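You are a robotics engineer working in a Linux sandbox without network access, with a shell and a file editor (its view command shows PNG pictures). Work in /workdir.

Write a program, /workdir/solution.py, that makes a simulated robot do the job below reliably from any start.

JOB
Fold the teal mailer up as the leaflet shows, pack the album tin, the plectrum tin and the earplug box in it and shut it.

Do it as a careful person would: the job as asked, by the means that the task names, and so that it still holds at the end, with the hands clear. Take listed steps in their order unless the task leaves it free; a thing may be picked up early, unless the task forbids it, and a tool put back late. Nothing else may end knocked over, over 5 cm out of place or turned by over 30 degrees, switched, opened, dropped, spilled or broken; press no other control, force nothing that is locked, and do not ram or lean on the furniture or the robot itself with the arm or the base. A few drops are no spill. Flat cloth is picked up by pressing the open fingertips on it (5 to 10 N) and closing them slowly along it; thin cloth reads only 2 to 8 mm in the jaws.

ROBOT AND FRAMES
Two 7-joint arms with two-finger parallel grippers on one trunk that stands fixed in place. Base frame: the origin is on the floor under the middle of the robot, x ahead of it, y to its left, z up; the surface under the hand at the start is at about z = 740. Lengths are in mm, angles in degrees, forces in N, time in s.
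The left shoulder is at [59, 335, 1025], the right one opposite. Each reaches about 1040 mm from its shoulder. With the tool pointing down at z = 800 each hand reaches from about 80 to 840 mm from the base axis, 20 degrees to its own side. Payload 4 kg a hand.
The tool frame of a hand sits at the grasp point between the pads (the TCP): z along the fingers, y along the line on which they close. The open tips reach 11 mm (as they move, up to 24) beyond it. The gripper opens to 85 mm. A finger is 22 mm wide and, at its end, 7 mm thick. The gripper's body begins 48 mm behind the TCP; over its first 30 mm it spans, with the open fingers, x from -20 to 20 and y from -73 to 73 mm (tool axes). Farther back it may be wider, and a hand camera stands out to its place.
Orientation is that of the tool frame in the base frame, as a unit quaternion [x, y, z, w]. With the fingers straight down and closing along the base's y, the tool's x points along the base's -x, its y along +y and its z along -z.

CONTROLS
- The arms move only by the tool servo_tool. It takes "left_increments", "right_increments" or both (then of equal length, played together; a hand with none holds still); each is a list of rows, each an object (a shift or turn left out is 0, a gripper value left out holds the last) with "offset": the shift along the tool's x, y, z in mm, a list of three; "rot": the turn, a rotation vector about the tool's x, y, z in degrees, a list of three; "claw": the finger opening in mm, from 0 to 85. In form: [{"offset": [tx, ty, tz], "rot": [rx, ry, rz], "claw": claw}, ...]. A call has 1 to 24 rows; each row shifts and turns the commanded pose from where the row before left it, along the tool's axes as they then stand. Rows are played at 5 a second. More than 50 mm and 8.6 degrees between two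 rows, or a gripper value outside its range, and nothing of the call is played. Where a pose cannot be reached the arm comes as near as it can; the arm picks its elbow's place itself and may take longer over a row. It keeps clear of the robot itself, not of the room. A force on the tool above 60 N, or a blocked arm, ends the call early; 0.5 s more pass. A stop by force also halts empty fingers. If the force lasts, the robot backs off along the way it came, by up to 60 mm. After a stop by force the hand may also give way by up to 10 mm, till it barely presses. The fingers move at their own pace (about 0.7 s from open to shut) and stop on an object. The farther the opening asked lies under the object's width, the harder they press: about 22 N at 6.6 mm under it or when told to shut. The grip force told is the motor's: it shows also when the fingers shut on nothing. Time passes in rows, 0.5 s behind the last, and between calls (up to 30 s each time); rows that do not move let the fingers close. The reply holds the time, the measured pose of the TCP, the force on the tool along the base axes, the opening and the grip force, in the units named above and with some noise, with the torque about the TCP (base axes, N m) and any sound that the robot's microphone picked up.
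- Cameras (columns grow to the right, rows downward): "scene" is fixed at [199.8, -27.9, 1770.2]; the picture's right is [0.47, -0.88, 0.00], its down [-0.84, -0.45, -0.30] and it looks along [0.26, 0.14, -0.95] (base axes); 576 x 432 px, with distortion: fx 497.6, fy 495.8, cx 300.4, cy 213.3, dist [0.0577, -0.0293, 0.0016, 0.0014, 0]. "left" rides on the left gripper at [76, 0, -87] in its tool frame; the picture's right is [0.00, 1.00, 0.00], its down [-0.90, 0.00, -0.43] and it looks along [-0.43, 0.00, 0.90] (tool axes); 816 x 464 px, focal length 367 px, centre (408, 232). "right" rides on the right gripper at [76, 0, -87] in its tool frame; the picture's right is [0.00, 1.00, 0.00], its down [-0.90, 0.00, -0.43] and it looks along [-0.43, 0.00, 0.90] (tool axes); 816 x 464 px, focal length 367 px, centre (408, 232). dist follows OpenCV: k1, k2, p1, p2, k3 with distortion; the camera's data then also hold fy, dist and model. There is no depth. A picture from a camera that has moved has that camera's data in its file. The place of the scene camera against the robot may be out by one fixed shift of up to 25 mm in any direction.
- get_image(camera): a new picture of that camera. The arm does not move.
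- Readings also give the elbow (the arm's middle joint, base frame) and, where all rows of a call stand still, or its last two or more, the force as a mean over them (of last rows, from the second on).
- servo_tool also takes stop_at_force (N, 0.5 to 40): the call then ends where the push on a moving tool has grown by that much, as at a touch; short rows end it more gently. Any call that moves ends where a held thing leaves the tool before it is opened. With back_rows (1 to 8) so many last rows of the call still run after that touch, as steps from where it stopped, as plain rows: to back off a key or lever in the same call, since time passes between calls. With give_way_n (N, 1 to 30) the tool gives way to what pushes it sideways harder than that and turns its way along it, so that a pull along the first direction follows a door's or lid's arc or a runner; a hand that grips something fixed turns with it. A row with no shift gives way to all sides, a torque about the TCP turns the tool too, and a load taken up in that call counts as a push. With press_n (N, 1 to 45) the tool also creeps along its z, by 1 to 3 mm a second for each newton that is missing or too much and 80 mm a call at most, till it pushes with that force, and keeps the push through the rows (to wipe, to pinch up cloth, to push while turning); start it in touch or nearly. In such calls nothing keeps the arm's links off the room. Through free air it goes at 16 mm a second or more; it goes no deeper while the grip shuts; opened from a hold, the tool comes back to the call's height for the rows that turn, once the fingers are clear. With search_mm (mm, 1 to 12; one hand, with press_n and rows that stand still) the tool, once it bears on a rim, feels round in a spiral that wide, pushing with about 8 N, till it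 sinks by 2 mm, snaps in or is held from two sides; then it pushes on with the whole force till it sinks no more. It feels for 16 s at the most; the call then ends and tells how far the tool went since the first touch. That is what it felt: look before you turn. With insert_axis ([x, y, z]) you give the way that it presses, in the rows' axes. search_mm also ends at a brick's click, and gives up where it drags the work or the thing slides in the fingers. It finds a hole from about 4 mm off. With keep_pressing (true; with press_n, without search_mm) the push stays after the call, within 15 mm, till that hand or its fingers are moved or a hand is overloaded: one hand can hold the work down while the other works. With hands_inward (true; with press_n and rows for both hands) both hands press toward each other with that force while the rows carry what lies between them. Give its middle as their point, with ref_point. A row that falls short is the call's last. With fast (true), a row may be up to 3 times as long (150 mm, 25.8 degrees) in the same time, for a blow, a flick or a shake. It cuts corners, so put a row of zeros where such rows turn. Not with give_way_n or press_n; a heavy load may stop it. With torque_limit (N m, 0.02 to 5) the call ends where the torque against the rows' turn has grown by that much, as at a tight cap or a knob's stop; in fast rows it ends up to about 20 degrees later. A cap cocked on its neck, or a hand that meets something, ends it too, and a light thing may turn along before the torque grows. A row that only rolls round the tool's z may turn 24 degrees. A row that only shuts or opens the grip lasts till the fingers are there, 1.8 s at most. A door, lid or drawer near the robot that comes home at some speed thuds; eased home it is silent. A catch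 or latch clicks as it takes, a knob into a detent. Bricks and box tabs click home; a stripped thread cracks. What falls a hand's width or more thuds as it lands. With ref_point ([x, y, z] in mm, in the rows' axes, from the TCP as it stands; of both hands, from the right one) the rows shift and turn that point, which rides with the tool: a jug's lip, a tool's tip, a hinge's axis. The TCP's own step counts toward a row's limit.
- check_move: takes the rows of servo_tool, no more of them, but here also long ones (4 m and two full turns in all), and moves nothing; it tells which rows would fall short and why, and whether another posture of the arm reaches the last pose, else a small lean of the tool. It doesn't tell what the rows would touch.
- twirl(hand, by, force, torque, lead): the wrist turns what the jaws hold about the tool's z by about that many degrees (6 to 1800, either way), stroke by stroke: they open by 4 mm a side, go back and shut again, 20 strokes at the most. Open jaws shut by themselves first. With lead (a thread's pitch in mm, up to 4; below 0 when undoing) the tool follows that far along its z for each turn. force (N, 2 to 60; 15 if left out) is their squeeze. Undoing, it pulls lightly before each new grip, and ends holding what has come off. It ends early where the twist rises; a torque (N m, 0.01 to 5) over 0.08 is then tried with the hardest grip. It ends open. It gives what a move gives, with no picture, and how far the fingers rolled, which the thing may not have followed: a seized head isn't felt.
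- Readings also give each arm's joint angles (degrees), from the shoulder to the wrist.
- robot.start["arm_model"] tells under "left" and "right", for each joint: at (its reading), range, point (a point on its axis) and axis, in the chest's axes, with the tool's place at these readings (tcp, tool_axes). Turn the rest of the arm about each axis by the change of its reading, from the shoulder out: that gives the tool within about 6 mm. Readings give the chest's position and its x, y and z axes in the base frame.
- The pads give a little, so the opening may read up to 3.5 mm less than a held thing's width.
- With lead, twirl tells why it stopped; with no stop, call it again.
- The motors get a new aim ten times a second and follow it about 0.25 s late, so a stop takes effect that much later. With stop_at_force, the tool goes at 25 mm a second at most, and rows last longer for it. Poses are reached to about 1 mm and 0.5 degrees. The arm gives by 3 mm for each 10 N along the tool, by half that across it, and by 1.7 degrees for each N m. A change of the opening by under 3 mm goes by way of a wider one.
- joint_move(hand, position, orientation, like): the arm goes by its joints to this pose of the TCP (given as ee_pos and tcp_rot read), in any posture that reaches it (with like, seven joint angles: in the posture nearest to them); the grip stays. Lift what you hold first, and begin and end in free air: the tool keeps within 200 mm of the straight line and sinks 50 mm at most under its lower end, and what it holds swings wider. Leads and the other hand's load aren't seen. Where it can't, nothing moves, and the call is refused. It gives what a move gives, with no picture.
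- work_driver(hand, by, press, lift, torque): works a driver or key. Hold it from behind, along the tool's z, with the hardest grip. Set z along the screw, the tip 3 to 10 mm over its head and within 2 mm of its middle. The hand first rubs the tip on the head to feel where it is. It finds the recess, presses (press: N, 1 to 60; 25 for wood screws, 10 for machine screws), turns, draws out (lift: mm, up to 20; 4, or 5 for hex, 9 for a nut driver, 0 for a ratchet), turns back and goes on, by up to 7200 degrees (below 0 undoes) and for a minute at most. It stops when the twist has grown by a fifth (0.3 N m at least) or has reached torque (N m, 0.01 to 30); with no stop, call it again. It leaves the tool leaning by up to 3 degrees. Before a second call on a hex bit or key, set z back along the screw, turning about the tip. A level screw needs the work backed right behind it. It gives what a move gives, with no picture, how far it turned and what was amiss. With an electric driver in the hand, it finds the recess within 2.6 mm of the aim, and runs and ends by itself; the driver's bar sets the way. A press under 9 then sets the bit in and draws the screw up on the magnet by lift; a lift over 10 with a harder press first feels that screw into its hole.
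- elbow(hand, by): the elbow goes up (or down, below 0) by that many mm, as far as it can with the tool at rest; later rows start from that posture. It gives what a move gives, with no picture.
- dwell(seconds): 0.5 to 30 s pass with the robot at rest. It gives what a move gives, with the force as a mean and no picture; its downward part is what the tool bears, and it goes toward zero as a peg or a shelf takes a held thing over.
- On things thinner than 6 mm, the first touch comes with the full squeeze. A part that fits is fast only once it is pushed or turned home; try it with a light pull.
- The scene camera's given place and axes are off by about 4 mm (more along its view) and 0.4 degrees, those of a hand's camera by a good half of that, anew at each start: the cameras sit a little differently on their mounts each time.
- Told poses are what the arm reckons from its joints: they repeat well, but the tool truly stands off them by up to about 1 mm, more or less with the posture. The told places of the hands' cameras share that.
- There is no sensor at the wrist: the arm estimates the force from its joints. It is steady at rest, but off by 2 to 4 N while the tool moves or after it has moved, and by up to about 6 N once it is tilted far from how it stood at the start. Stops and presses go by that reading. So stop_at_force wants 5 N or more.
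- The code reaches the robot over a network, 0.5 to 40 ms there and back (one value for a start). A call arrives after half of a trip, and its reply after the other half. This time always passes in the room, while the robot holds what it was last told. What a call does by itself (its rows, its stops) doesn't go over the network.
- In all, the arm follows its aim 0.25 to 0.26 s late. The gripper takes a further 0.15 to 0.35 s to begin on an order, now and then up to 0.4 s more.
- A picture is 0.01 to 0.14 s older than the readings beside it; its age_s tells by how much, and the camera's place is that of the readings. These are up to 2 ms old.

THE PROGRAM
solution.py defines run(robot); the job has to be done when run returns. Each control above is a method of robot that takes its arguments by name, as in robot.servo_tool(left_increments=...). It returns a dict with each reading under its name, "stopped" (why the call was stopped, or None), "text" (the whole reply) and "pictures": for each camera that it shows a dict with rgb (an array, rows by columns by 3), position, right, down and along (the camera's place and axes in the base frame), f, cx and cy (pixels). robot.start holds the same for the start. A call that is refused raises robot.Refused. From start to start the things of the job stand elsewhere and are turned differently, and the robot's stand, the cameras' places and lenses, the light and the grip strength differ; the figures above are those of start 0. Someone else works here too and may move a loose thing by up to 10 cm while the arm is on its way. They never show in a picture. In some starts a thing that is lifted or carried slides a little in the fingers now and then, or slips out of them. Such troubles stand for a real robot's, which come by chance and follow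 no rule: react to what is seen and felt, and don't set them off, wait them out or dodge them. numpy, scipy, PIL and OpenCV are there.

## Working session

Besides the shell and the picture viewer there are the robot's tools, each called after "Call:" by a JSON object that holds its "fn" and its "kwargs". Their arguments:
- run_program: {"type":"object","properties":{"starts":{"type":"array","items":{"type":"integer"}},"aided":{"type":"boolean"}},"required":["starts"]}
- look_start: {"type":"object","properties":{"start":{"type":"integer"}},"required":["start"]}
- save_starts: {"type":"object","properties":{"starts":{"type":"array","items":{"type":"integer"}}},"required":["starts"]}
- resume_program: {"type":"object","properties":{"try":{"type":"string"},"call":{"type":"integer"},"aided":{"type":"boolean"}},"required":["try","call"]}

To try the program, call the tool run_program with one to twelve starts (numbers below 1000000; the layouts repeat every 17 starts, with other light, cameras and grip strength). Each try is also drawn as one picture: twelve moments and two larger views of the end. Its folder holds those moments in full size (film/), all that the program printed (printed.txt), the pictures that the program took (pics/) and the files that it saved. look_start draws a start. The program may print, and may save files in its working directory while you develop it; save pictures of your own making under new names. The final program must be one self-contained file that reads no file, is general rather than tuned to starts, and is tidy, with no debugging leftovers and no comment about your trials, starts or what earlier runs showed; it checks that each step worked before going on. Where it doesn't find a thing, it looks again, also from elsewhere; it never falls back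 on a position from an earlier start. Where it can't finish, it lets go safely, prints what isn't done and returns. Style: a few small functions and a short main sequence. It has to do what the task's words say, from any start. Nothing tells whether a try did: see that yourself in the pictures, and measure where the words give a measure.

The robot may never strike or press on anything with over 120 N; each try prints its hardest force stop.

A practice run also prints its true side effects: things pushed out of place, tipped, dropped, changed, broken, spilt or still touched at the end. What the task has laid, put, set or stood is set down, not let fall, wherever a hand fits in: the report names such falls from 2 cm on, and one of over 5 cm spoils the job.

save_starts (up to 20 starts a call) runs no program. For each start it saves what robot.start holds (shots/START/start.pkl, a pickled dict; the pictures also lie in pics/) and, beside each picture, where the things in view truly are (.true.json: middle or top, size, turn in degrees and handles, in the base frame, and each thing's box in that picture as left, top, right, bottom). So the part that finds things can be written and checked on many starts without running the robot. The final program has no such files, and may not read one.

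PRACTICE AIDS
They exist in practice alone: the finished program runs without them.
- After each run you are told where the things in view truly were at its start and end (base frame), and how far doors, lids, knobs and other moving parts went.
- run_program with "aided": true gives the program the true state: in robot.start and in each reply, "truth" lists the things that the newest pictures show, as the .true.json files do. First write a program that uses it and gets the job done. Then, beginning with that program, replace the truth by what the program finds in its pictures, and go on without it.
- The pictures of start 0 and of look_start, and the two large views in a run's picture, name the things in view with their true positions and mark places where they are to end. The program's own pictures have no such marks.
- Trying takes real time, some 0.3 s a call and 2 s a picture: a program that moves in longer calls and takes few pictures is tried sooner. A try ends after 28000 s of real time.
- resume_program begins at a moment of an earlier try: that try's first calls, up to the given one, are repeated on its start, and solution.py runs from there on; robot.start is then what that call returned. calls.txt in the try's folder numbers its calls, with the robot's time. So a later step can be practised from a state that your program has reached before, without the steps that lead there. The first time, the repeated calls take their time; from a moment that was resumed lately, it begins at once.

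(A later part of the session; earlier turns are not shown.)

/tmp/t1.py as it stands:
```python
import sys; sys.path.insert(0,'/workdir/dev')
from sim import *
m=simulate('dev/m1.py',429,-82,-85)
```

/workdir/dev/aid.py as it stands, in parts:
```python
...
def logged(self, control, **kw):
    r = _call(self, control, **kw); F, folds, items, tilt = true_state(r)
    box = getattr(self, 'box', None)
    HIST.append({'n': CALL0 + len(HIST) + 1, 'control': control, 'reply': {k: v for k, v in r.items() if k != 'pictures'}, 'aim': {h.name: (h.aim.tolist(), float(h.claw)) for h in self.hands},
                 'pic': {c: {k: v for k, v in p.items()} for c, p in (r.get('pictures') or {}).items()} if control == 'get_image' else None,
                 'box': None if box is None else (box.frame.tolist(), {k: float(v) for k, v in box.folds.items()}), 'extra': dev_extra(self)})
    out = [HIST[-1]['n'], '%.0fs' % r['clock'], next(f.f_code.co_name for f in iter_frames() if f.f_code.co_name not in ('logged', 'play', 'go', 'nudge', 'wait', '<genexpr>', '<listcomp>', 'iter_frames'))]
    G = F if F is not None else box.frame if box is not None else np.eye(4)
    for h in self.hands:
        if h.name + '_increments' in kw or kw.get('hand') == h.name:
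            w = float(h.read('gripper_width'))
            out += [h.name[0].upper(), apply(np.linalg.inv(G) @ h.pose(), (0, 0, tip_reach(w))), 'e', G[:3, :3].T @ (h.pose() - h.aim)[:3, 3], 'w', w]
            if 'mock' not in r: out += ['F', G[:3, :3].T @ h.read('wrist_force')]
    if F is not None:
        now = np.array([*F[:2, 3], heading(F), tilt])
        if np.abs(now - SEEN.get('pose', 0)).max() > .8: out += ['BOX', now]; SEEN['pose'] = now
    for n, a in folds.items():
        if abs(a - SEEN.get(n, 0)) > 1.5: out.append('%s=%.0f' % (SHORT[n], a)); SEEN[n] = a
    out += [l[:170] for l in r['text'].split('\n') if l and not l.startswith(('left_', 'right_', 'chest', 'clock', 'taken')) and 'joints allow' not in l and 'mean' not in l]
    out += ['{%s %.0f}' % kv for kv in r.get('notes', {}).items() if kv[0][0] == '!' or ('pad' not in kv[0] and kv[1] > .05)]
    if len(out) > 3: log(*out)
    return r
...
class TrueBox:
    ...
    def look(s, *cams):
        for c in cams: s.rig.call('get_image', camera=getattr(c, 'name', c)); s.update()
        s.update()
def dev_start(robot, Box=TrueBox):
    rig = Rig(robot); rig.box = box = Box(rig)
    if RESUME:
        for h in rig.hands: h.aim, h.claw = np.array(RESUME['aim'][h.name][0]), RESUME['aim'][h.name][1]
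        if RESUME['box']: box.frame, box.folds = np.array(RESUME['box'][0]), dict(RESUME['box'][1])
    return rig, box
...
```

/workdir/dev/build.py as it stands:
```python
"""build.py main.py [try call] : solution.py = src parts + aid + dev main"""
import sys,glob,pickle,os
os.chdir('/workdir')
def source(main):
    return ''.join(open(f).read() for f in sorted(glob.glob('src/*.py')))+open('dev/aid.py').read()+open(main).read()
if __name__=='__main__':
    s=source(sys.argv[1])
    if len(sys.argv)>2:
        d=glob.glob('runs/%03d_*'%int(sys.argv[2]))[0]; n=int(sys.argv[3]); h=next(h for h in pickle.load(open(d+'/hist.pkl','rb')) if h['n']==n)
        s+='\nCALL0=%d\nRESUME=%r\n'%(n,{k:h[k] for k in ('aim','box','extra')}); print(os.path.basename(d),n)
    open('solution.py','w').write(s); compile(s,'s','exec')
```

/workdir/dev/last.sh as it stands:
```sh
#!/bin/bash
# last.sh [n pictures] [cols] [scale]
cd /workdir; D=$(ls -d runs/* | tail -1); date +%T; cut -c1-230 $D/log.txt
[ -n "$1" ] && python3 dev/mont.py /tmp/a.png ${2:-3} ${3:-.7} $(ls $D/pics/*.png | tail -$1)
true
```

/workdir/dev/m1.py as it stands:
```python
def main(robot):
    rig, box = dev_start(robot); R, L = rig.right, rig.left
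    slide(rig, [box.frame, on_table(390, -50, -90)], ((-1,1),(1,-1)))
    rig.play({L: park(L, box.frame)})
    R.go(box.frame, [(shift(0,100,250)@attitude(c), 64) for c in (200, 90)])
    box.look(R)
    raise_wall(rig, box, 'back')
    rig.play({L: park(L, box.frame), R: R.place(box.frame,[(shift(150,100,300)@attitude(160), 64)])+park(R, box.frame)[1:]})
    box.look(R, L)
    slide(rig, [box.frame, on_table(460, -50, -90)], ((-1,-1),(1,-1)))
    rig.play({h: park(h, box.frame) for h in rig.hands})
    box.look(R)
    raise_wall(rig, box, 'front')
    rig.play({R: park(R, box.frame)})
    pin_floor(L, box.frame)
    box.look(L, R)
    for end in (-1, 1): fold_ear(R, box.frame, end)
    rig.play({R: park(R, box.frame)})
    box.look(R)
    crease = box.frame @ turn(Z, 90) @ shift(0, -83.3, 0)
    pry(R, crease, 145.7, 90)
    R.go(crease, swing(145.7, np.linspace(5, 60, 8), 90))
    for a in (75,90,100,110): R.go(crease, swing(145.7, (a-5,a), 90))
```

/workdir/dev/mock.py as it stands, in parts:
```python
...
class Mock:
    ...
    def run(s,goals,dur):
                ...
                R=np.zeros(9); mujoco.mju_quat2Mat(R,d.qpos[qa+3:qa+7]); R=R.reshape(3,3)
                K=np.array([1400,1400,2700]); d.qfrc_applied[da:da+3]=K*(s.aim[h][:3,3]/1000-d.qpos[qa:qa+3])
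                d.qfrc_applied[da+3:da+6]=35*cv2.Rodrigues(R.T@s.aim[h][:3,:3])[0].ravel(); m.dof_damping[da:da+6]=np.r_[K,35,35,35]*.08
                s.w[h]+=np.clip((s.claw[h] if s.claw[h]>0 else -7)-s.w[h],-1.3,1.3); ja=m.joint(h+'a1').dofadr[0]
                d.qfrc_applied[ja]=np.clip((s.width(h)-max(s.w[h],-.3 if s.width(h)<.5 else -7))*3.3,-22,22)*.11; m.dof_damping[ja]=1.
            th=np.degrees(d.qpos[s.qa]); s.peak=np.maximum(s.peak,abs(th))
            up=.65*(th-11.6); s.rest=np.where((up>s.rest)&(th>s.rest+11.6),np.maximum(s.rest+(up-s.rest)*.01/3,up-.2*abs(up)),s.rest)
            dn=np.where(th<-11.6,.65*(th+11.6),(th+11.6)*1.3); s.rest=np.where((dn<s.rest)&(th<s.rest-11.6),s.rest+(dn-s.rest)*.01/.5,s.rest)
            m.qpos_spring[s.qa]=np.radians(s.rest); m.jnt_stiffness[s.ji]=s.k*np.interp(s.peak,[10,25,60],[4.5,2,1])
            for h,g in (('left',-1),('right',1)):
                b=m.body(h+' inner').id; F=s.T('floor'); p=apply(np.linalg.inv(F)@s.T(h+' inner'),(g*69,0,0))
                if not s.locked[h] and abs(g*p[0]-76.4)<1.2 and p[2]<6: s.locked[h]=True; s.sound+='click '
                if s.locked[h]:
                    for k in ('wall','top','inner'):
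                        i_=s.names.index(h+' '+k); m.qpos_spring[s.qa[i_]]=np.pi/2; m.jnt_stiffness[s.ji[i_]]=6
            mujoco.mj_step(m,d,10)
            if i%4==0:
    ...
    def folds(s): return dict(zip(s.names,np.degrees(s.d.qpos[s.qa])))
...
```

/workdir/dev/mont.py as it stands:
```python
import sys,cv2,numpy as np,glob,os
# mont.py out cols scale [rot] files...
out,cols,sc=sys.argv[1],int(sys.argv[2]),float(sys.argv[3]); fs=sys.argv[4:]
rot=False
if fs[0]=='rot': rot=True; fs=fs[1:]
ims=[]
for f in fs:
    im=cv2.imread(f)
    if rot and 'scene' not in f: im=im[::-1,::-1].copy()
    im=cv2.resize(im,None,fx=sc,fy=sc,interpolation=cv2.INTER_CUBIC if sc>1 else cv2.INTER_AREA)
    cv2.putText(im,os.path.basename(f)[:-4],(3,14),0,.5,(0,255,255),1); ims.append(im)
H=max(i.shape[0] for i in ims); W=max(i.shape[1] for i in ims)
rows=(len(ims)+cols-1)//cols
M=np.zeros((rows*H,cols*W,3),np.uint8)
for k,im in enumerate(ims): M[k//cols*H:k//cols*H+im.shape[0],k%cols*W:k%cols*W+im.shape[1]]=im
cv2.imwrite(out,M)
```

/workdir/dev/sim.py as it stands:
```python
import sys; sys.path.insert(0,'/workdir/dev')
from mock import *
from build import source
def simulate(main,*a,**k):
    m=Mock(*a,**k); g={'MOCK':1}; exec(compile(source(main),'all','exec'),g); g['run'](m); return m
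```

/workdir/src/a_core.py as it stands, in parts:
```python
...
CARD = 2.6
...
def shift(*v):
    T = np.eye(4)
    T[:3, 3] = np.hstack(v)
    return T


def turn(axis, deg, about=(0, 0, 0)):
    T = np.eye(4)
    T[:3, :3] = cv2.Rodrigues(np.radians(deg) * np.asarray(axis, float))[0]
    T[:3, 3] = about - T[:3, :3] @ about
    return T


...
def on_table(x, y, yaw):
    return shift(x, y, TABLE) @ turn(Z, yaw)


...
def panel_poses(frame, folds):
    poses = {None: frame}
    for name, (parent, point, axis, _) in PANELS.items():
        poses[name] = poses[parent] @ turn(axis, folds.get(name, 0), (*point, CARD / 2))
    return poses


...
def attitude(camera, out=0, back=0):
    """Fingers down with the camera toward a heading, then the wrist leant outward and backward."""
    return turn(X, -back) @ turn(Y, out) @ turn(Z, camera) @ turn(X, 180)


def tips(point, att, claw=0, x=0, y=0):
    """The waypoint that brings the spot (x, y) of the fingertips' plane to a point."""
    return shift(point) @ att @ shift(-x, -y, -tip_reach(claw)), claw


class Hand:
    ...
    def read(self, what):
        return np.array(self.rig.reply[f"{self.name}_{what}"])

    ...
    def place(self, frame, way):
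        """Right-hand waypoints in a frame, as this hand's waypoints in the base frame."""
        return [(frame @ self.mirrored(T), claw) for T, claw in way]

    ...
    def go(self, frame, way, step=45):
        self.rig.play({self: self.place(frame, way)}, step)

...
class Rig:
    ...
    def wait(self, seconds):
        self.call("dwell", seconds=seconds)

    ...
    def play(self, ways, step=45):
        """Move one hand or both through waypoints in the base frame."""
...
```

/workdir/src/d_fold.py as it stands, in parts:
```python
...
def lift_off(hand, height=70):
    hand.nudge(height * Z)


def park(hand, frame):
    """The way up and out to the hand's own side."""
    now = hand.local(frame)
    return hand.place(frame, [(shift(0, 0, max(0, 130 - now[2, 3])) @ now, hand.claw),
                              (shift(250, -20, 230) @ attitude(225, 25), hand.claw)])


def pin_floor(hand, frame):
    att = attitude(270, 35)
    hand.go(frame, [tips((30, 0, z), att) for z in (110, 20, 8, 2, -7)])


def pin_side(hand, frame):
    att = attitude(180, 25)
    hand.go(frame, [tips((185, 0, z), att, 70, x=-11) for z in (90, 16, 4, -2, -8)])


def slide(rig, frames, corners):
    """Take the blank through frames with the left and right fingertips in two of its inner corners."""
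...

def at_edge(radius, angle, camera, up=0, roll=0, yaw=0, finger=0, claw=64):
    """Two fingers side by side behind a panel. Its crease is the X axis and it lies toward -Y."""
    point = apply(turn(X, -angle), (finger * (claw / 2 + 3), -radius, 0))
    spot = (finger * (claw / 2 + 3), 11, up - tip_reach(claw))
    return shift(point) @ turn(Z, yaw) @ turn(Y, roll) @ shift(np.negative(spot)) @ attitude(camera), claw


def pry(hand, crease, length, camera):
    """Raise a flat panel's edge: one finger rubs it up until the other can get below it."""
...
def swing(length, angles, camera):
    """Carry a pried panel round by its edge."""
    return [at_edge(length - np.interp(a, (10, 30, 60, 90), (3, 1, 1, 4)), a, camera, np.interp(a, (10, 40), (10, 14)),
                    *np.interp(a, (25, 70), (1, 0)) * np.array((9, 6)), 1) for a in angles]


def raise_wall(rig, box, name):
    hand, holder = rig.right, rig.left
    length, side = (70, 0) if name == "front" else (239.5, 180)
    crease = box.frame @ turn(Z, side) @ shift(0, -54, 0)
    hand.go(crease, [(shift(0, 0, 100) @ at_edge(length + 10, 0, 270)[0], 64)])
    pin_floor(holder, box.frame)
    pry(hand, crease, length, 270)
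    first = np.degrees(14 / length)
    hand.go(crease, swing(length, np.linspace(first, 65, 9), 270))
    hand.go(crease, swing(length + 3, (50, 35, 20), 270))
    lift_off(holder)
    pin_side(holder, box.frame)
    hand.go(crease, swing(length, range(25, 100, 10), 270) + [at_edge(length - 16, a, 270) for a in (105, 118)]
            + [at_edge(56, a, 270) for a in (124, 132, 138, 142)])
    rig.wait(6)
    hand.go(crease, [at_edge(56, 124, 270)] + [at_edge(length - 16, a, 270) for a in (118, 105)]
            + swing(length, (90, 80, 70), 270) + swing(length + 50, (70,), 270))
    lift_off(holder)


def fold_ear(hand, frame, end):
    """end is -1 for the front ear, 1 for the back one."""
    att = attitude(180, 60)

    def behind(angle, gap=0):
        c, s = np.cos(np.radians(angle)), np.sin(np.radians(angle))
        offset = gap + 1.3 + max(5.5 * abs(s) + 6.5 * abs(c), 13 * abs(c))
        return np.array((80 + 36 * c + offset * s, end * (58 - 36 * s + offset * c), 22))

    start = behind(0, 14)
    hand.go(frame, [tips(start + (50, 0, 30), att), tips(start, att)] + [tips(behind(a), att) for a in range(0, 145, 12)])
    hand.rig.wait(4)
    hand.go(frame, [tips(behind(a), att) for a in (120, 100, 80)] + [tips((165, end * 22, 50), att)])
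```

```bash
cd /workdir && python3 - <<'E'
s=open('dev/mock.py').read()
s=s.replace("s.k*np.interp(s.peak,[10,25,60],[4.5,2,1])","s.k*4.5*11.6/(7.5+.35*np.maximum(s.peak,11.6))*(1+s.peak/500)")
open('dev/mock.py','w').write(s)
s=open('src/d_fold.py').read()
s=s.replace("def at_edge(radius, angle, camera, up=0, roll=0, yaw=0, finger=0, claw=64):","def at_edge(radius, angle, camera, up=0, roll=0, yaw=0, finger=0, claw=64, lean=0):")
s=s.replace("return shift(point) @ turn(Z, yaw) @ turn(Y, roll)","return shift(point) @ turn(X, lean) @ turn(Z, yaw) @ turn(Y, roll)")
a=s.index("    first = np.degrees(14"); b=s.index("def fold_ear")
s=s[:a]+'''    lean = 0 if name == "front" else 25

    def push(angles):
        return [at_edge(56, a, 270, lean=lean) for a in angles]

    hand.go(crease, swing(length, np.linspace(np.degrees(14 / length), 65, 9), 270))
    if name == "back":
        hand.go(crease, [at_edge(150, 58, 270, lean=10)])
    hand.go(crease, push((45, 60, 72, 80)))
    hand.go(crease, push((60, 40)) + [at_edge(68, 20, 270, lean=lean)])
    lift_off(holder)
    pin_side(holder, box.frame)
    hand.go(crease, push((45, 60, 75, 90, 105, 120, 130, 137, 142)))
    rig.wait(6)
    hand.go(crease, push((120, 100, 80, 60)) + [at_edge(110, 50, 270, lean=lean)])
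    lift_off(holder)


'''+s[b:]
open('src/d_fold.py','w').write(s)
s=open('dev/m1.py').read()
s=s.replace("R.place(box.frame,[(shift(150,100,300)@attitude(160), 64)])","R.place(box.frame,[(shift(150,170,150)@attitude(90), 64),(shift(260,120,230)@attitude(160), 64)])")
open('dev/m1.py','w').write(s)
E
sed -i 's/on_table(390/on_table(435/' dev/m1.py;  python3 /tmp/t1.py | cut -c1-200 | sed -n '7,24p'; sed -i 's/on_table(435/on_table(390/' dev/m1.py
```

```text
8 17s pin_floor L [-31.3 0.0 5.2] e [-1.4 0.0 11.9] w -3.5
9 20s pry R [1.2 308.0 0.6] e [-0.1 5.8 0.7] w 64.0 {!IK right 7} {!lim right j4 2}
10 21s pry R [-0.9 307.7 7.7] e [-0.1 7.6 0.2] w 63.9 lid=3 flap=2 {!IK right 7} {!lim right j4 2}
11 23s raise_wall R [-0.5 167.0 202.4] e [-0.3 0.7 0.0] w 64.1 back=46 lid=24 flap=6 {!IK right 7} {!lim right j4 2}
12 24s raise_wall R [-0.3 147.0 132.8] e [-0.1 2.5 7.3] w 64.7 back=0 lid=87 flap=-7 {r.follb>flap 19} {r.folla>flap 19}
13 26s raise_wall R [-0.4 82.2 53.3] e [-0.2 8.0 2.7] w 64.6 back=27 lid=126 flap=-57 {r.folla>flap 14} {r.follb>flap 14} {r.linka>flap 3} {r.linkb>flap 4} {r.backbox>flap 1} {l.palm2>flap 4}
14 27s raise_wall R [-0.4 131.3 20.2] e [-0.0 2.9 1.5] w 64.4 back=0 lid=102 flap=-24 {l.palm2>flap 3}
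15 28s lift_off L [-29.9 7.5 63.0] e [-0.0 -0.0 -0.0] w -0.3 BOX [427.3 -54.5 -90.5 0.0] back=18 lid=72 {r.backbox>flap 0}
16 31s pin_side L [-174.9 7.4 7.0] e [0.1 0.0 10.1] w 70.7 {r.backbox>flap 0}
17 34s raise_wall R [0.0 37.0 32.0] e [-0.1 1.1 2.1] w 64.4 BOX [418.9 -52.9 -92.6 0.0] back=130 lid=69 {r.backbox>flap 0}
19 41s raise_wall R [-4.3 150.8 79.6] e [-0.0 0.0 -0.0] w 64.0 back=77
20 42s lift_off L [-174.0 9.4 66.6] e [-0.0 -0.0 -0.0] w 70.0
21 47s main L [-241.3 -13.2 215.4] e [-0.0 0.0 -0.0] w 70.0 R [244.0 5.8 213.9] e [0.0 -0.0 -0.0] w 64.0
24 50s slide L [-145.3 -76.2 -0.0] e [-0.2 -0.2 0.5] w -0.3 R [143.0 -74.4 0.0] e [0.2 -0.2 0.5] w -0.3 BOX [424.1 -54.9 -93.1 0.0] lid=77 {l.white>flap 1} {r.white>flap 1}
25 51s slide L [-144.0 -69.9 -0.0] e [-0.1 -0.6 0.5] w -0.4 R [144.2 -61.2 0.0] e [0.2 -0.7 0.5] w -0.2 BOX [455.4 -52.0 -91.8 0.0] {r.white>flap 1} {l.white>flap 1}
26 52s slide L [-143.9 -69.4 100.0] e [0.0 0.0 -0.0] w -0.3 R [144.0 -61.0 100.0] e [-0.0 0.0 -0.0] w -0.3 lid=69 {l.white>flap 0} {r.white>flap 0}
27 55s main L [-238.0 -52.7 208.3] e [-0.0 0.0 -0.0] w -0.3 R [241.7 -61.3 208.3] e [0.0 0.0 -0.0] w -0.3
29 56s raise_wall R [-0.0 -145.0 100.0] e [-0.0 -0.0 0.0] w 64.0
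```

```bash
cd /workdir && python3 - <<'E'
s=open('src/d_fold.py').read()
s=s.replace("""def pin_floor(hand, frame):
    att = attitude(270, 35)
    hand.go(frame, [tips((30, 0, z), att) for z in (110, 20, 8, 2, -7)])""","""def pin_floor(hand, frame, y=0):
    att = attitude(270, 45)
    hand.go(frame, [tips((30, y, z), att) for z in (110, 20, 8, 2, -7)])""")
s=s.replace("    pin_floor(holder, box.frame)\n","    pin_floor(holder, box.frame, 0 if name == \"front\" else -30)\n")
s=s.replace("np.interp(a, (10, 30, 60, 90), (3, 1, 1, 4)), a, camera, np.interp(a, (10, 40), (10, 14)),","np.interp(a, (10, 30, 70, 95), (3, 0.5, 0.5, 4)), a, camera, 7,")
s=s.replace("""        hand.go(crease, [at_edge(150, 58, 270, lean=10)])
    hand.go(crease, push((45, 60, 72, 80)))
    hand.go(crease, push((60, 40)) + [at_edge(68, 20, 270, lean=lean)])""","""        hand.go(crease, swing(length, (75, 85, 95), 270))
        hand.go(crease, [at_edge(215, 98, 270, lean=8), at_edge(150, 98, 270, lean=lean)] + push((98,)))
    else:
        hand.go(crease, push((70, 85, 98)))
    hand.go(crease, push((80, 65, 50)))""")
s=s.replace("push((45, 60, 75, 90, 105","push((60, 75, 90, 105")
open('src/d_fold.py','w').write(s)
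E
sed -i 's/on_table(390/on_table(425/' dev/m1.py;  python3 /tmp/t1.py | cut -c1-200 | sed -n '7,52p' | grep -v lift_off; sed -i 's/on_table(425/on_table(390/' dev/m1.py
```

```text
8 17s pin_floor L [-31.4 -30.0 5.7] e [-1.3 0.0 12.5] w -4.4 {l.fingera>floor 17}
9 20s pry R [1.2 308.0 0.6] e [-0.1 5.8 0.7] w 64.0 {l.fingera>floor 17} {!IK right 3} {!lim right j4 2}
10 21s pry R [-0.9 307.7 7.7] e [-0.0 7.6 0.2] w 63.9 lid=3 flap=3 {l.fingera>floor 17} {!IK right 4} {!lim right j4 2}
11 23s raise_wall R [-0.0 167.2 210.1] e [0.2 0.6 -0.1] w 63.9 back=50 lid=19 flap=5 {l.fingera>floor 18} {!IK right 4} {!lim right j4 2}
12 24s raise_wall R [0.2 45.4 227.7] e [0.4 0.6 0.1] w 63.9 back=73 lid=30 {l.fingera>floor 18}
13 26s raise_wall R [0.0 66.3 57.2] e [0.2 9.6 6.4] w 64.4 back=28 lid=129 flap=-22 {l.fingera>floor 22} {l.backbox>left wing 6} {l.drvb>flap 4} {l.knuckleb>flap 7}
14 27s raise_wall R [-0.1 101.9 41.0] e [0.1 1.5 2.6] w 64.5 back=0 flap=-4 {l.fingera>floor 20} {l.knuckleb>flap 3}
16 32s pin_side L [-175.8 4.2 7.0] e [0.1 -0.3 10.1] w 70.8 BOX [425.0 -56.1 -90.9 0.0] back=0 lid=126
17 34s raise_wall R [-0.7 19.9 53.1] e [0.0 -4.9 22.4] w 67.5 back=86 lid=135 flap=-41
19 42s raise_wall R [-0.6 138.7 79.6] e [0.0 0.0 -0.0] w 64.0 back=42 lid=82 flap=-19
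21 48s main L [-244.0 -15.6 215.4] e [0.0 -0.0 -0.0] w 70.0 R [241.7 -16.2 213.9] e [0.0 -0.0 -0.0] w 64.0
24 50s slide L [-144.0 -69.5 -0.0] e [0.0 0.0 0.5] w -0.3 R [144.0 -69.5 -0.0] e [-0.0 0.0 0.5] w -0.3
25 51s slide L [-146.4 -60.8 -0.0] e [0.1 -0.7 0.5] w -0.5 R [141.6 -60.8 -0.0] e [0.1 -0.7 0.5] w -0.5 BOX [450.6 -52.5 -90.0 0.0]
26 53s slide L [-146.5 -60.7 100.0] e [-0.0 0.0 -0.0] w -0.3 R [141.5 -60.7 100.0] e [0.0 -0.0 -0.0] w -0.3
27 55s main L [-236.6 -42.1 208.3] e [-0.0 0.0 -0.0] w -0.3 R [243.1 -50.4 208.3] e [0.0 0.0 -0.0] w -0.3
29 57s raise_wall R [-0.0 -145.0 100.0] e [-0.0 -0.0 0.0] w 64.0
30 60s pin_floor L [-31.4 -0.0 5.7] e [-1.3 0.0 12.5] w -4.4 {l.fingera>floor 18}
31 62s pry R [-1.2 -138.6 0.6] e [0.1 -5.9 0.7] w 64.0 {l.fingera>floor 18}
32 63s pry R [0.4 -137.5 7.3] e [0.7 -6.4 -0.2] w 64.0 BOX [452.0 -52.7 -89.8 0.0] front=11 {l.fingera>floor 18}
33 65s raise_wall R [-1.5 -99.7 57.6] e [0.3 -3.3 0.9] w 64.2 front=61 {l.fingera>floor 21}
34 67s raise_wall R [-1.0 -61.6 56.1] e [0.4 -2.7 0.6] w 64.0 BOX [452.8 -53.0 -89.3 0.0] front=95 {l.fingera>floor 21} {!near l.knuckleb r.linka 27}
35 68s raise_wall R [-1.8 -103.8 43.3] e [0.2 -1.2 0.4] w 64.0 front=58 {l.fingera>floor 22}
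37 72s pin_side L [-176.5 -12.6 6.9] e [0.1 -0.0 10.1] w 70.7 BOX [463.3 -54.0 -90.2 0.0] {!near l.camera r.knucklea 28}
38 74s raise_wall R [-1.4 -34.5 36.8] e [0.0 -1.0 2.2] w 64.4 front=132
40 82s raise_wall R [-1.6 -148.6 84.3] e [-0.0 -0.0 -0.0] w 64.0 BOX [464.2 -53.9 -90.0 0.0] front=77
42 85s main R [241.0 -33.1 213.9] e [0.0 0.0 -0.0] w 64.0
43 89s pin_floor L [-32.9 -12.9 5.7] e [-1.3 0.1 12.4] w -4.4 {l.fingera>floor 23}
46 94s fold_ear R [60.1 -27.4 22.3] e [2.1 0.4 0.3] w -0.4 Rfe=135 {l.fingera>floor 23} {r.fingera>right front ear 2}
47 98s fold_ear {l.fingera>floor 23}
48 99s fold_ear R [165.5 -22.3 50.0] e [0.0 0.0 -0.0] w -0.3 Rfe=77 {l.fingera>floor 23}
49 104s fold_ear R [59.2 26.1 22.0] e [-0.0 0.0 -0.0] w -0.3 BOX [465.2 -52.7 -89.7 0.0] {l.fingera>floor 23}
50 108s fold_ear {l.fingera>floor 23}
51 109s fold_ear R [166.3 20.3 50.0] e [0.0 -0.0 -0.0] w -0.3 {l.fingera>floor 22}
52 111s main R [241.0 -21.9 208.3] e [-0.0 -0.0 -0.0] w -0.3 {l.fingera>floor 22}
54 115s pry R [243.5 -1.2 0.6] e [5.6 0.2 0.7] w 64.0 {l.fingera>floor 22}
55 116s pry R [242.4 0.2 7.9] e [6.0 1.6 0.3] w 64.3 BOX [466.1 -51.8 -89.5 0.1] Rtop=5 Rinner=5 {l.fingera>floor 22}
56 118s main R [168.7 -5.3 120.0] e [-0.0 -0.0 -0.0] w 64.0 BOX [467.1 -51.7 -88.6 0.0] Rwall=4 Rtop=-0 Rinner=-0 {l.fingera>floor 22}
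57 119s main R [132.7 -4.6 132.6] e [-0.0 -0.0 -0.0] w 64.0 {l.fingera>floor 22}
58 120s main R [95.3 -3.7 135.4] e [-0.0 0.0 0.0] w 64.0 {l.fingera>floor 22}
59 121s main R [78.7 -4.8 132.9] e [7.6 -0.1 0.3] w 64.1 BOX [467.9 -51.1 -88.1 1.9] back=38 lid=88 Lwall=2 {l.fingera>floor 22} {r.linka>flap 13}
60 122s main R [65.8 -10.9 127.6] e [14.7 -0.4 1.3] w 64.5 BOX [472.0 -46.6 -85.4 5.7] front=33 back=30 lid=100 Lfe=5 Lbe=4 Lwall=6 {l.fingera>floor 10} {r.linka>flap 25}
```

```bash
cd /workdir && python3 - <<'E'
s=open('src/d_fold.py').read()
s=s.replace("np.interp(a, (10, 30, 70, 95), (3, 0.5, 0.5, 4)), a, camera, 7,","np.interp(a, (10, 30, 60, 90), (3, 1, 1, 4)), a, camera, np.interp(a, (10, 40), (10, 13)),")
s=s.replace(", claw=64, lean=0):",", claw=64):").replace("@ turn(X, lean) @ turn(Z, yaw)","@ turn(Z, yaw)")
s=s.replace("attitude(270, 45)","attitude(270, 40)")
a=s.index("def raise_wall"); b=s.index("def fold_ear")
s=s[:a]+'''def lift_panel(hand, crease, length, camera, angle):
    pry(hand, crease, length, camera)
    hand.go(crease, swing(length, np.linspace(np.degrees(14 / length), angle, 10), camera))


def on_wing(back, lid, claw, out=0):
    """The fingers either side of the lid's right wing."""
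    T, _ = tips((84, 178, CARD / 2), turn(Z, 25) @ attitude(90, 90))
    return panel_poses(np.eye(4), {"back": back, "lid": lid})["lid"] @ T @ shift(0, 0, -out), claw


def raise_back(rig, box):
    hand, holder = rig.right, rig.left
    crease = box.frame @ turn(Z, 180) @ shift(0, -54, 0)
    hand.go(crease, [(shift(0, 0, 100) @ at_edge(250, 0, 270)[0], 64)])
    pin_floor(holder, box.frame, -30)
    lift_panel(hand, crease, 239.5, 270, 85)
    hand.go(crease, swing(245, (70, 55, 40), 270) + swing(285, (45,), 270))
    hand.go(box.frame, [(shift(230, 150, 200) @ attitude(130, 45), 70)])
    lift_off(holder)
    pin_side(holder, box.frame)
    box.look(hand)
    back, lid = box.folds["back"], box.folds["lid"]
    hand.go(box.frame, [on_wing(back, lid, 70, 80), on_wing(back, lid, 70), on_wing(back, lid, 0)])
    hand.go(box.frame, [on_wing(b, np.interp(b, (back, 80), (lid, 0)), 0) for b in np.linspace(back, 146, 16)])
    rig.wait(6)
    hand.go(box.frame, [on_wing(b, np.interp(b, (78, 100), (-8, 0)), 0) for b in np.linspace(140, 78, 9)])
    hand.go(box.frame, [on_wing(78, -8, 50), on_wing(78, -8, 50, 90)])
    lift_off(holder)


def raise_front(rig, box):
    hand, holder = rig.right, rig.left
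    crease = box.frame @ shift(0, -54, 0)

    def push(*angles):
        return [at_edge(56, a, 270) for a in angles]

    hand.go(crease, [(shift(0, 0, 100) @ at_edge(80, 0, 270)[0], 64)])
    pin_floor(holder, box.frame, 5)
    lift_panel(hand, crease, 70, 270, 70)
    hand.go(crease, swing(75, (50, 30), 270) + [at_edge(78, 10, 270)])
    lift_off(holder)
    pin_side(holder, box.frame)
    hand.go(crease, push(25, 40, 55, 70, 85, 100, 115, 128, 138, 145))
    rig.wait(6)
    hand.go(crease, push(120, 100, 80, 60) + [at_edge(120, 55, 270)])
    lift_off(holder)


'''+s[b:]
open('src/d_fold.py','w').write(s)
s=open('dev/m1.py').read()
s=s.replace("raise_wall(rig, box, 'back')","raise_back(rig, box)").replace("raise_wall(rig, box, 'front')","raise_front(rig, box)")
s=s.replace("R.place(box.frame,[(shift(150,170,150)@attitude(90), 64),(shift(260,120,230)@attitude(160), 64)])+park(R, box.frame)[1:]","park(R, box.frame)")
open('dev/m1.py','w').write(s)
E
sed -i "s/or ('pad' not in kv\[0\] and kv\[1\] > .05)/or ('pad' not in kv[0] and 'finger' not in kv[0] and kv[1] > .05)/" dev/aid.py
sed -i 's/on_table(390/on_table(415/' dev/m1.py;  python3 /tmp/t1.py | cut -c1-170 | sed -n '10,62p' | grep -v -E 'lift_off|slide'; sed -i 's/on_table(415/on_table(380/' dev/m1.py
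```

```text
11 24s lift_panel R [0.2 86.5 222.1] e [0.4 0.7 0.0] w 63.9 back=65 lid=27 flap=5 {!lim right j4 2}
12 26s raise_back R [0.0 268.1 190.9] e [0.0 0.0 -0.0] w 64.0 back=25 lid=7 flap=-0 {!lim right j4 9}
13 28s raise_back R [218.4 150.3 188.6] e [0.0 -0.0 0.0] w 70.0
15 33s pin_side L [-175.2 0.1 7.0] e [0.1 0.0 10.1] w 70.7
17 35s raise_back R [83.9 163.2 59.4] e [-0.0 -0.0 -0.0] w 2.5
18 38s raise_back R [84.1 -44.6 75.1] e [-0.3 0.9 4.2] w 2.4 BOX [418.9 -55.4 -91.5 0.2] back=140 Rbe=-5 Lbe=-5 {!lim right j4 141}
19 44s raise_back Lwall=-2
20 47s raise_back R [82.4 91.9 120.2] e [-0.1 0.6 -0.2] w 2.4 BOX [417.9 -55.4 -91.8 0.3] back=73 lid=-3 Rbe=-0 Lbe=-0 {!lim right j4 139}
21 48s raise_back R [166.8 106.0 157.5] e [0.0 0.0 -0.0] w 50.0 back=81 lid=8 Lwall=-0
23 52s main L [-243.0 -20.5 215.4] e [0.0 0.0 -0.0] w 70.0 R [241.4 -13.3 211.2] e [-0.0 -0.0 -0.0] w 50.0
29 59s main L [-237.6 -45.8 208.3] e [-0.0 0.0 -0.0] w -0.3 R [241.9 -60.8 208.3] e [0.0 0.0 -0.0] w -0.3
31 61s raise_front R [-0.0 -145.0 100.0] e [-0.0 -0.0 0.0] w 64.0
32 64s pin_floor L [-31.4 5.0 5.4] e [-1.4 0.0 12.1] w -3.9
33 66s pry R [-1.3 -138.6 0.6] e [0.1 -5.9 0.7] w 64.0
34 68s pry R [0.5 -137.6 7.4] e [0.6 -6.6 -0.2] w 64.0 BOX [451.9 -52.8 -89.8 0.0] front=11
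35 70s lift_panel R [-0.8 -91.9 51.6] e [-0.1 -2.8 0.6] w 64.1 front=68 {!near l.camera r.folla 25}
36 71s raise_front R [-1.1 -142.7 13.5] e [-0.0 -0.0 0.0] w 64.0 front=30 {!near l.camera r.folla 30}
38 76s pin_side L [-175.3 0.1 7.0] e [0.1 -0.0 10.1] w 70.7
39 79s raise_front R [-0.7 -24.7 36.5] e [-0.2 -3.1 4.3] w 64.7 BOX [453.7 -52.7 -89.3 0.0] front=140 Rfe=-4 Lfe=-4
41 86s raise_front R [-2.0 -136.7 98.3] e [-0.0 -0.0 -0.0] w 64.0 front=82 Rfe=-0 Lfe=-0
43 89s main R [242.0 -26.2 213.9] e [0.0 0.0 -0.0] w 64.0
44 93s pin_floor L [-31.5 -2.4 5.3] e [-1.4 0.0 12.0] w -3.9
47 98s fold_ear R [60.1 -27.2 22.4] e [2.3 0.5 0.3] w -0.5 Rfe=137
48 102s fold_ear front=79
49 104s fold_ear R [165.3 -22.7 50.0] e [0.0 0.0 -0.0] w -0.3 front=82 Rfe=78
50 108s fold_ear R [59.8 26.0 22.1] e [1.5 -0.8 0.1] w -0.5 back=70 Rbe=131 {l.backbox>left wing 1}
52 113s fold_ear R [165.7 20.8 50.0] e [0.0 -0.0 -0.0] w -0.3 back=81 Rbe=74
53 116s main R [240.3 -21.6 208.3] e [-0.0 -0.0 -0.0] w -0.3 BOX [454.5 -52.2 -88.9 0.0]
55 119s pry R [243.5 -1.4 0.6] e [5.8 0.1 0.7] w 64.0
56 120s pry R [242.4 0.3 7.9] e [6.5 1.2 0.3] w 64.2 Rtop=5 Rinner=5
57 122s main R [167.8 -2.5 113.5] e [-0.0 -0.0 -0.0] w 64.0 Rwall=2 Rinner=2
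58 123s main R [131.7 -2.0 125.3] e [-0.0 -0.0 -0.0] w 64.0
59 124s main R [94.6 -1.7 128.7] e [-0.0 0.0 -0.0] w 64.0
60 125s main R [70.0 -1.5 126.5] e [-0.0 0.0 0.0] w 64.0
61 126s main R [46.1 -1.2 120.2] e [-0.0 0.0 0.0] w 64.0
```

```bash
cd /workdir && python3 - <<'E'
s=open('src/d_fold.py').read()
s=s.replace("np.interp(a, (10, 30, 60, 90), (3, 1, 1, 4)), a, camera, np.interp(a, (10, 40), (10, 13)),","np.interp(a, (15, 40), (6, 3)), a, camera, np.interp(a, (10, 40), (10, 14)),")
s=s.replace("turn(Z, 25) @ attitude(90, 90)","turn(Z, 20) @ attitude(90, 90)")
a=s.index("    lift_off(holder)\n    pin_side(holder, box.frame)\n    box.look(hand)"); b=s.index("    rig.wait(6)\n    hand.go(box.frame, [on_wing")
s=s[:a]+'''    box.look(hand)
    back, lid = box.folds["back"], box.folds["lid"]
    hand.go(box.frame, [on_wing(back, lid, 70, 80), on_wing(back, lid, 70)] + [on_wing(back, lid, 0)] * 3)
    hand.go(box.frame, [on_wing(b, np.interp(b, (back, 80), (lid, 0)), 0) for b in (*np.linspace(back, 95, 9), 85, 75, 65, 55, 45)])
    lift_off(holder)
    box.frame = goal
    hand.go(goal, [on_wing(45, 0, 0)], step=14)
    pin_side(holder, box.frame)
    box.look(holder)
    hand.go(box.frame, [on_wing(b, 0, 0) for b in np.linspace(50, 146, 14)])
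'''+s[b:]
s=s.replace("def raise_back(rig, box):","def raise_back(rig, box, goal):")
open('src/d_fold.py','w').write(s)
E
cat > dev/m1.py <<'E'
def main(robot):
    rig, box = dev_start(robot); R, L = rig.right, rig.left
    slide(rig, [box.frame, on_table(380, -50, -90)], ((-1,1),(1,-1)))
    rig.play({L: park(L, box.frame)})
    R.go(box.frame, [(shift(0,100,250)@attitude(c), 64) for c in (200, 90)])
    box.look(R, L)
    raise_back(rig, box, on_table(460, -50, -90))
    rig.play({h: park(h, box.frame) for h in rig.hands})
    box.look(R, L)
    raise_front(rig, box)
    rig.play({R: park(R, box.frame)})
    pin_floor(L, box.frame)
    box.look(L, R)
    for end in (-1, 1): fold_ear(R, box.frame, end)
    rig.play({R: park(R, box.frame)})
    box.look(R)
    crease = box.frame @ turn(Z, 90) @ shift(0, -83.3, 0)
    lift_panel(R, crease, 145.7, 90, 60)
    for a in (75,90,100,110): R.go(crease, swing(145.7, (a-5,a), 90))
E
python3 /tmp/t1.py | cut -c1-170 | grep -E '\{|main|Error'; python3 dev/build.py dev/m1.py
```

```text
4 9s main L [-207.3 1.1 208.3] e [-0.0 -0.0 -0.0] w -0.3
5 13s main R [24.5 136.1 232.3] e [-0.0 0.0 -0.0] w 64.0
27 58s main L [-243.1 -20.4 215.4] e [0.0 0.0 -0.0] w 70.0 R [241.3 -14.0 211.2] e [-0.0 -0.0 -0.0] w 50.0
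34 69s lift_panel R [-1.5 -92.0 49.6] e [-0.1 -2.7 0.6] w 64.1 BOX [455.7 -49.8 -91.2 0.0] front=69 {!near l.camera r.folla 25}
35 70s raise_front R [-2.0 -143.2 13.5] e [-0.0 -0.0 0.0] w 64.0 front=30 {!near l.camera r.folla 29}
42 88s main R [241.6 -28.2 213.9] e [0.0 0.0 -0.0] w 64.0
49 107s fold_ear R [59.9 26.1 22.0] e [1.6 -0.8 -0.0] w -0.5 back=69 Rbe=131 {l.backbox>left wing 1}
52 114s main R [240.3 -21.5 208.3] e [-0.0 -0.0 -0.0] w -0.3
57 123s main R [131.6 -2.3 123.8] e [-0.0 -0.0 -0.0] w 64.0
58 123s main R [94.7 -1.9 128.7] e [-0.0 0.0 -0.0] w 64.0
59 124s main R [70.0 -2.0 126.5] e [0.0 -0.0 -0.0] w 64.0 {r.knucklea>flap 9}
60 125s main R [46.0 -1.7 120.1] e [0.0 -0.0 0.0] w 64.0 {r.knucklea>flap 0}
```

Call:
{"fn": "run_program", "kwargs": {"starts": [1], "aided": true}}

```text
start 1: the program ran to its end; ended at 141 s after 63 calls; force stops 0; side effects: order box is still touched; order box right inner is still touched; picture: runs/015_start1/film.png
truly, at the start (base frame, mm): teal mailer middle [429.0, -82.0, 741.0], turned -85.0 degrees; album tin middle [444.0, 276.0, 748.0], turned -146.0 degrees; teal mailer inside top [433.0, -81.0, 743.0], turned -85.0 degrees; plectrum tin middle [640.0, 145.0, 748.0], turned -165.0 degrees; earplug box middle [663.0, -289.0, 748.0], turned 156.0 degrees; teal mailer left inner wall middle [413.0, 114.0, 741.0], turned to 0.0 degrees (shut 90.0, open 0.0); teal mailer left wall top middle [416.0, 76.0, 741.0], turned to 0.0 degrees (shut 90.0, open 0.0); teal mailer left back ear middle [508.0, 29.0, 741.0], turned to 0.0 degrees (shut 90.0, open 0.0); teal mailer left outer wall middle [419.0, 37.0, 741.0], turned to -0.0 degrees (shut 90.0, open 0.0); teal mailer left lid wing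 middle [597.0, 31.0, 741.0], turned to 0.0 degrees (shut 90.0, open 0.0); teal mailer right back ear middle [526.0, -178.0, 741.0], turned to 0.0 degrees (shut 90.0, open 0.0); teal mailer right wall top middle [443.0, -239.0, 741.0], turned to 0.0 degrees (shut 90.0, open 0.0); teal mailer right outer wall middle [440.0, -200.0, 741.0], turned to -0.0 degrees (shut 90.0, open 0.0); teal mailer right inner wall middle [446.0, -277.0, 741.0], turned to 0.0 degrees (shut 90.0, open 0.0); teal mailer right lid wing middle [614.0, -164.0, 741.0], turned to 0.0 degrees (shut 90.0, open 0.0); teal mailer back wall middle [519.0, -74.0, 741.0], turned to -0.0 degrees (shut 90.0, open 0.0)
truly, at the end (base frame, mm): teal mailer middle [459.0, -51.0, 741.0], turned -89.0 degrees; album tin middle [444.0, 276.0, 748.0], turned -146.0 degrees; teal mailer inside top [463.0, -51.0, 743.0], turned -89.0 degrees; plectrum tin middle [640.0, 145.0, 748.0], turned -165.0 degrees; earplug box middle [669.0, -266.0, 748.0], turned 162.0 degrees; teal mailer right inner wall middle [459.0, -103.0, 842.0], turned to 18.4 degrees (shut 90.0, open 0.0); teal mailer right wall top middle [460.0, -130.0, 816.0], turned to 27.1 degrees (shut 90.0, open 0.0); teal mailer front wall middle [396.0, -51.0, 776.0], turned to 76.0 degrees (shut 90.0, open 0.0); teal mailer left outer wall middle [457.0, 68.0, 742.0], turned to 0.1 degrees (shut 90.0, open 0.0); teal mailer left front ear middle [395.0, 52.0, 774.0], turned to -0.5 degrees (shut 90.0, open 0.0); teal mailer back wall middle [523.0, -50.0, 776.0], turned to 73.4 degrees (shut 90.0, open 0.0); teal mailer left back ear middle [522.0, 54.0, 774.0], turned to -1.0 degrees (shut 90.0, open 0.0); teal mailer lid middle [547.0, -50.0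, 860.0], turned to 1.5 degrees (shut 90.0, open 0.0); teal mailer right lid wing middle [548.0, -148.0, 860.0], turned to 0.0 degrees (shut 90.0, open 0.0); teal mailer right outer wall middle [460.0, -133.0, 777.0], turned to 91.9 degrees (shut 90.0, open 0.0); teal mailer right front ear middle [421.0, -128.0, 780.0], turned to 96.9 degrees (shut 90.0, open 0.0)
truly, parts that move: teal mailer left inner wall turns from 90 (shut) to 0 (open) degrees: 0 at the start, 0 to 1 on the way, 0.7 at the end; teal mailer left wall top turns from 90 (shut) to 0 (open) degrees: 0 at the start, -0.8 to 0.7 on the way, -0.7 at the end; teal mailer left back ear turns from 90 (shut) to 0 (open) degrees: 0 at the start, -9.5 to 0 on the way, -1 at the end; teal mailer left outer wall turns from 90 (shut) to 0 (open) degrees: -0 at the start, -0.2 to 0.7 on the way, 0.1 at the end; teal mailer left lid wing turns from 90 (shut) to 0 (open) degrees: 0 at the start, -0.3 to 0 on the way, -0.3 at the end; teal mailer right back ear turns from 90 (shut) to 0 (open) degrees: 0 at the start, -9.5 to 136.6 on the way, 88.8 at the end; teal mailer right wall top turns from 90 (shut) to 0 (open) degrees: 0 at the start, 0 to 27.1 on the way, 27.1 at the end; teal mailer right outer wall turns from 90 (shut) to 0 (open) degrees: -0 at the start, -0 to 91.9 on the way, 91.9 at the end
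```

```bash
cd /workdir && dev/last.sh | grep -v -E 'lift_off|slide' | cut -c1-180
```

```text
14:41:02
4 9s main L [-203.9 5.6 208.7] e [0.5 -0.1 0.4] w 0.0 F [1.0 0.4 -1.7]
5 14s main R [30.5 134.7 232.2] e [0.1 -0.2 0.0] w 63.7 F [0.4 0.4 2.7]
8 16s raise_back R [-0.3 313.9 99.8] e [-0.3 -0.9 -0.1] w 63.7 F [0.0 -1.1 1.8]
9 18s pin_floor L [-29.3 -29.5 5.0] e [1.1 0.3 11.8] w 0.0 F [-4.4 -0.5 28.8]
10 21s pry R [0.6 308.7 2.3] e [2.7 5.6 2.5] w 63.7 F [1.3 11.4 2.9] BOX [392.2 -50.1 -87.8 0.0]
11 22s pry R [-1.6 308.2 11.2] e [3.3 7.1 3.8] w 63.7 F [0.7 14.0 3.3] flap=2 lid=3
12 25s lift_panel R [-2.3 86.6 221.4] e [-0.1 -0.0 -0.2] w 64.0 F [-0.7 -0.4 3.5] flap=6 back=58 lid=37
13 27s raise_back R [-3.6 267.9 188.0] e [0.2 0.3 -0.5] w 63.7 F [0.5 -2.1 2.1] flap=1 back=22 lid=15
14 30s raise_back R [217.2 152.8 190.2] e [0.1 -0.6 0.3] w 75.6 F [-1.0 -1.0 5.6]
16 33s raise_back R [85.2 170.5 48.3] e [1.4 1.7 0.3] w 3.1 F [0.4 4.1 7.2] lid=2
17 39s raise_back R [85.2 118.9 108.8] e [1.7 2.7 0.6] w 3.1 F [0.8 2.8 9.8] back=57
18 40s raise_back R [85.2 144.0 89.0] e [1.8 2.1 -0.1] w 3.1 F [2.9 0.8 8.3] back=43
20 43s raise_back R [84.2 149.1 88.5] e [0.4 -0.1 -0.5] w 2.8 F [-1.4 -2.2 5.3] BOX [453.0 -49.1 -90.4 1.0]
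21 47s pin_side L [-172.9 6.0 7.1] e [1.3 0.6 10.0] w 71.8 F [-0.5 -2.0 26.6] Rwing=-2
23 51s raise_back R [84.6 -46.6 77.3] e [0.9 0.5 6.3] w 3.1 F [-0.7 0.6 17.5] BOX [452.6 -49.5 -90.9 0.0] Rwing=1 Lbe=-3 Rbe=-3 lid=10
24 57s raise_back Lbe=-10 Rbe=-10 lid=7
25 60s raise_back R [84.8 87.3 123.5] e [1.9 -0.3 3.0] w 3.1 F [0.1 -1.2 8.4] Lbe=-1 Rbe=-1 lid=-7 back=78
26 63s raise_back R [170.7 97.9 150.0] e [0.2 -0.8 -0.5] w 50.4 F [-0.9 0.2 6.8] back=75
29 69s main L [-244.4 -22.4 214.1] e [-0.7 -1.5 -1.4] w 70.3 F [1.2 1.8 0.1] R [240.8 -19.1 212.4] e [-0.1 -0.2 1.2] w 50.4 F [-0.0 0.9 5.0]
32 71s raise_front R [-0.1 -145.7 101.7] e [-0.4 -0.8 1.6] w 64.4 F [0.7 -1.3 2.7]
33 74s pin_floor L [-30.5 3.4 4.9] e [-0.5 -1.7 11.8] w 0.0 F [-4.6 -2.9 30.2]
34 76s pry R [-1.7 -138.7 0.9] e [-0.1 -5.9 0.9] w 64.4 F [0.9 -9.0 3.0]
35 78s pry R [-0.7 -138.4 7.8] e [1.2 -5.1 0.2] w 64.4 F [0.1 -8.1 3.0] BOX [455.8 -50.5 -90.2 0.0] front=8
36 80s lift_panel R [-3.5 -93.9 51.3] e [-0.7 -2.9 2.2] w 64.4 F [1.4 -3.2 5.5] front=67
37 81s raise_front R [-2.7 -145.8 14.8] e [0.7 -0.9 1.1] w 64.4 F [-0.3 -1.0 2.4] front=30
39 86s pin_side L [-176.6 -0.9 6.9] e [-0.6 -0.8 9.5] w 72.8 F [-0.2 -3.4 24.4]
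40 89s raise_front R [-2.1 -26.4 37.5] e [-0.9 -2.4 5.1] w 65.1 F [0.6 -5.5 8.6] BOX [457.9 -49.9 -89.3 0.0] front=138 Lfe=-3 Rfe=-3
41 96s raise_front front=140 Lfe=-8 Rfe=-8
42 98s raise_front R [-4.1 -139.4 100.1] e [0.2 -0.7 1.7] w 64.4 F [-0.5 -0.9 2.8] Lfe=-0 front=82 Rfe=-0
45 102s main R [241.3 -31.4 214.5] e [0.1 -0.1 0.5] w 64.4 F [-3.1 -0.5 4.3]
46 106s pin_floor L [-31.3 -5.6 5.0] e [-0.6 -1.5 11.9] w 0.0 F [-5.2 -4.4 29.4]
49 111s fold_ear R [57.6 -27.9 22.2] e [-0.1 -0.6 0.1] w 0.0 F [0.5 -0.0 6.0] Rfe=139
51 117s fold_ear R [165.3 -22.1 50.5] e [0.6 -0.2 0.4] w 0.0 F [-0.7 -3.3 5.1] front=77 Rfe=79
52 121s fold_ear R [57.5 26.5 22.4] e [0.0 -0.6 0.3] w 0.0 F [0.6 -2.0 6.9] Rbe=137 back=78
54 128s fold_ear R [165.3 21.3 50.5] e [0.7 -0.9 0.5] w 0.0 F [-0.0 -1.6 5.3] back=75 Rbe=78
55 130s main R [239.6 -20.4 208.4] e [0.0 -1.1 0.1] w 0.0 F [-1.2 0.0 2.1]
57 133s pry R [247.5 -3.7 0.5] e [9.7 -2.0 0.5] w 64.4 F [15.5 -1.2 7.6] BOX [458.3 -50.8 -89.5 0.0]
58 135s pry R [246.1 -2.1 7.2] e [10.4 -1.0 -0.4] w 64.4 F [14.8 1.3 5.1] Rinner=5 Rtop=4
59 137s lift_panel R [166.5 -1.4 110.9] e [-0.1 -0.3 -0.0] w 64.4 F [1.1 -0.3 1.0] Rinner=18 Rtop=26 Rwall=38
60 138s main R [130.9 -1.7 124.2] e [-0.5 -0.7 0.2] w 64.4 F [-0.4 0.6 2.8] Rinner=16 Rtop=22 Rwall=57
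61 139s main R [94.5 -1.8 129.5] e [0.0 -0.8 0.7] w 64.4 F [0.7 1.0 3.3] Rtop=20 back=74 Rwall=75 Rfe=85
62 140s main R [69.8 -2.0 126.7] e [0.1 -1.0 0.0] w 64.4 F [1.6 -1.1 2.9] Rinner=13 Rtop=19 Rwall=88 Rfe=89 Rbe=89
63 141s main R [45.9 -1.8 120.0] e [0.3 -0.9 -0.2] w 64.4 F [2.7 -2.0 2.5] Rinner=18 Rtop=27 Rwall=92 Rfe=97
```

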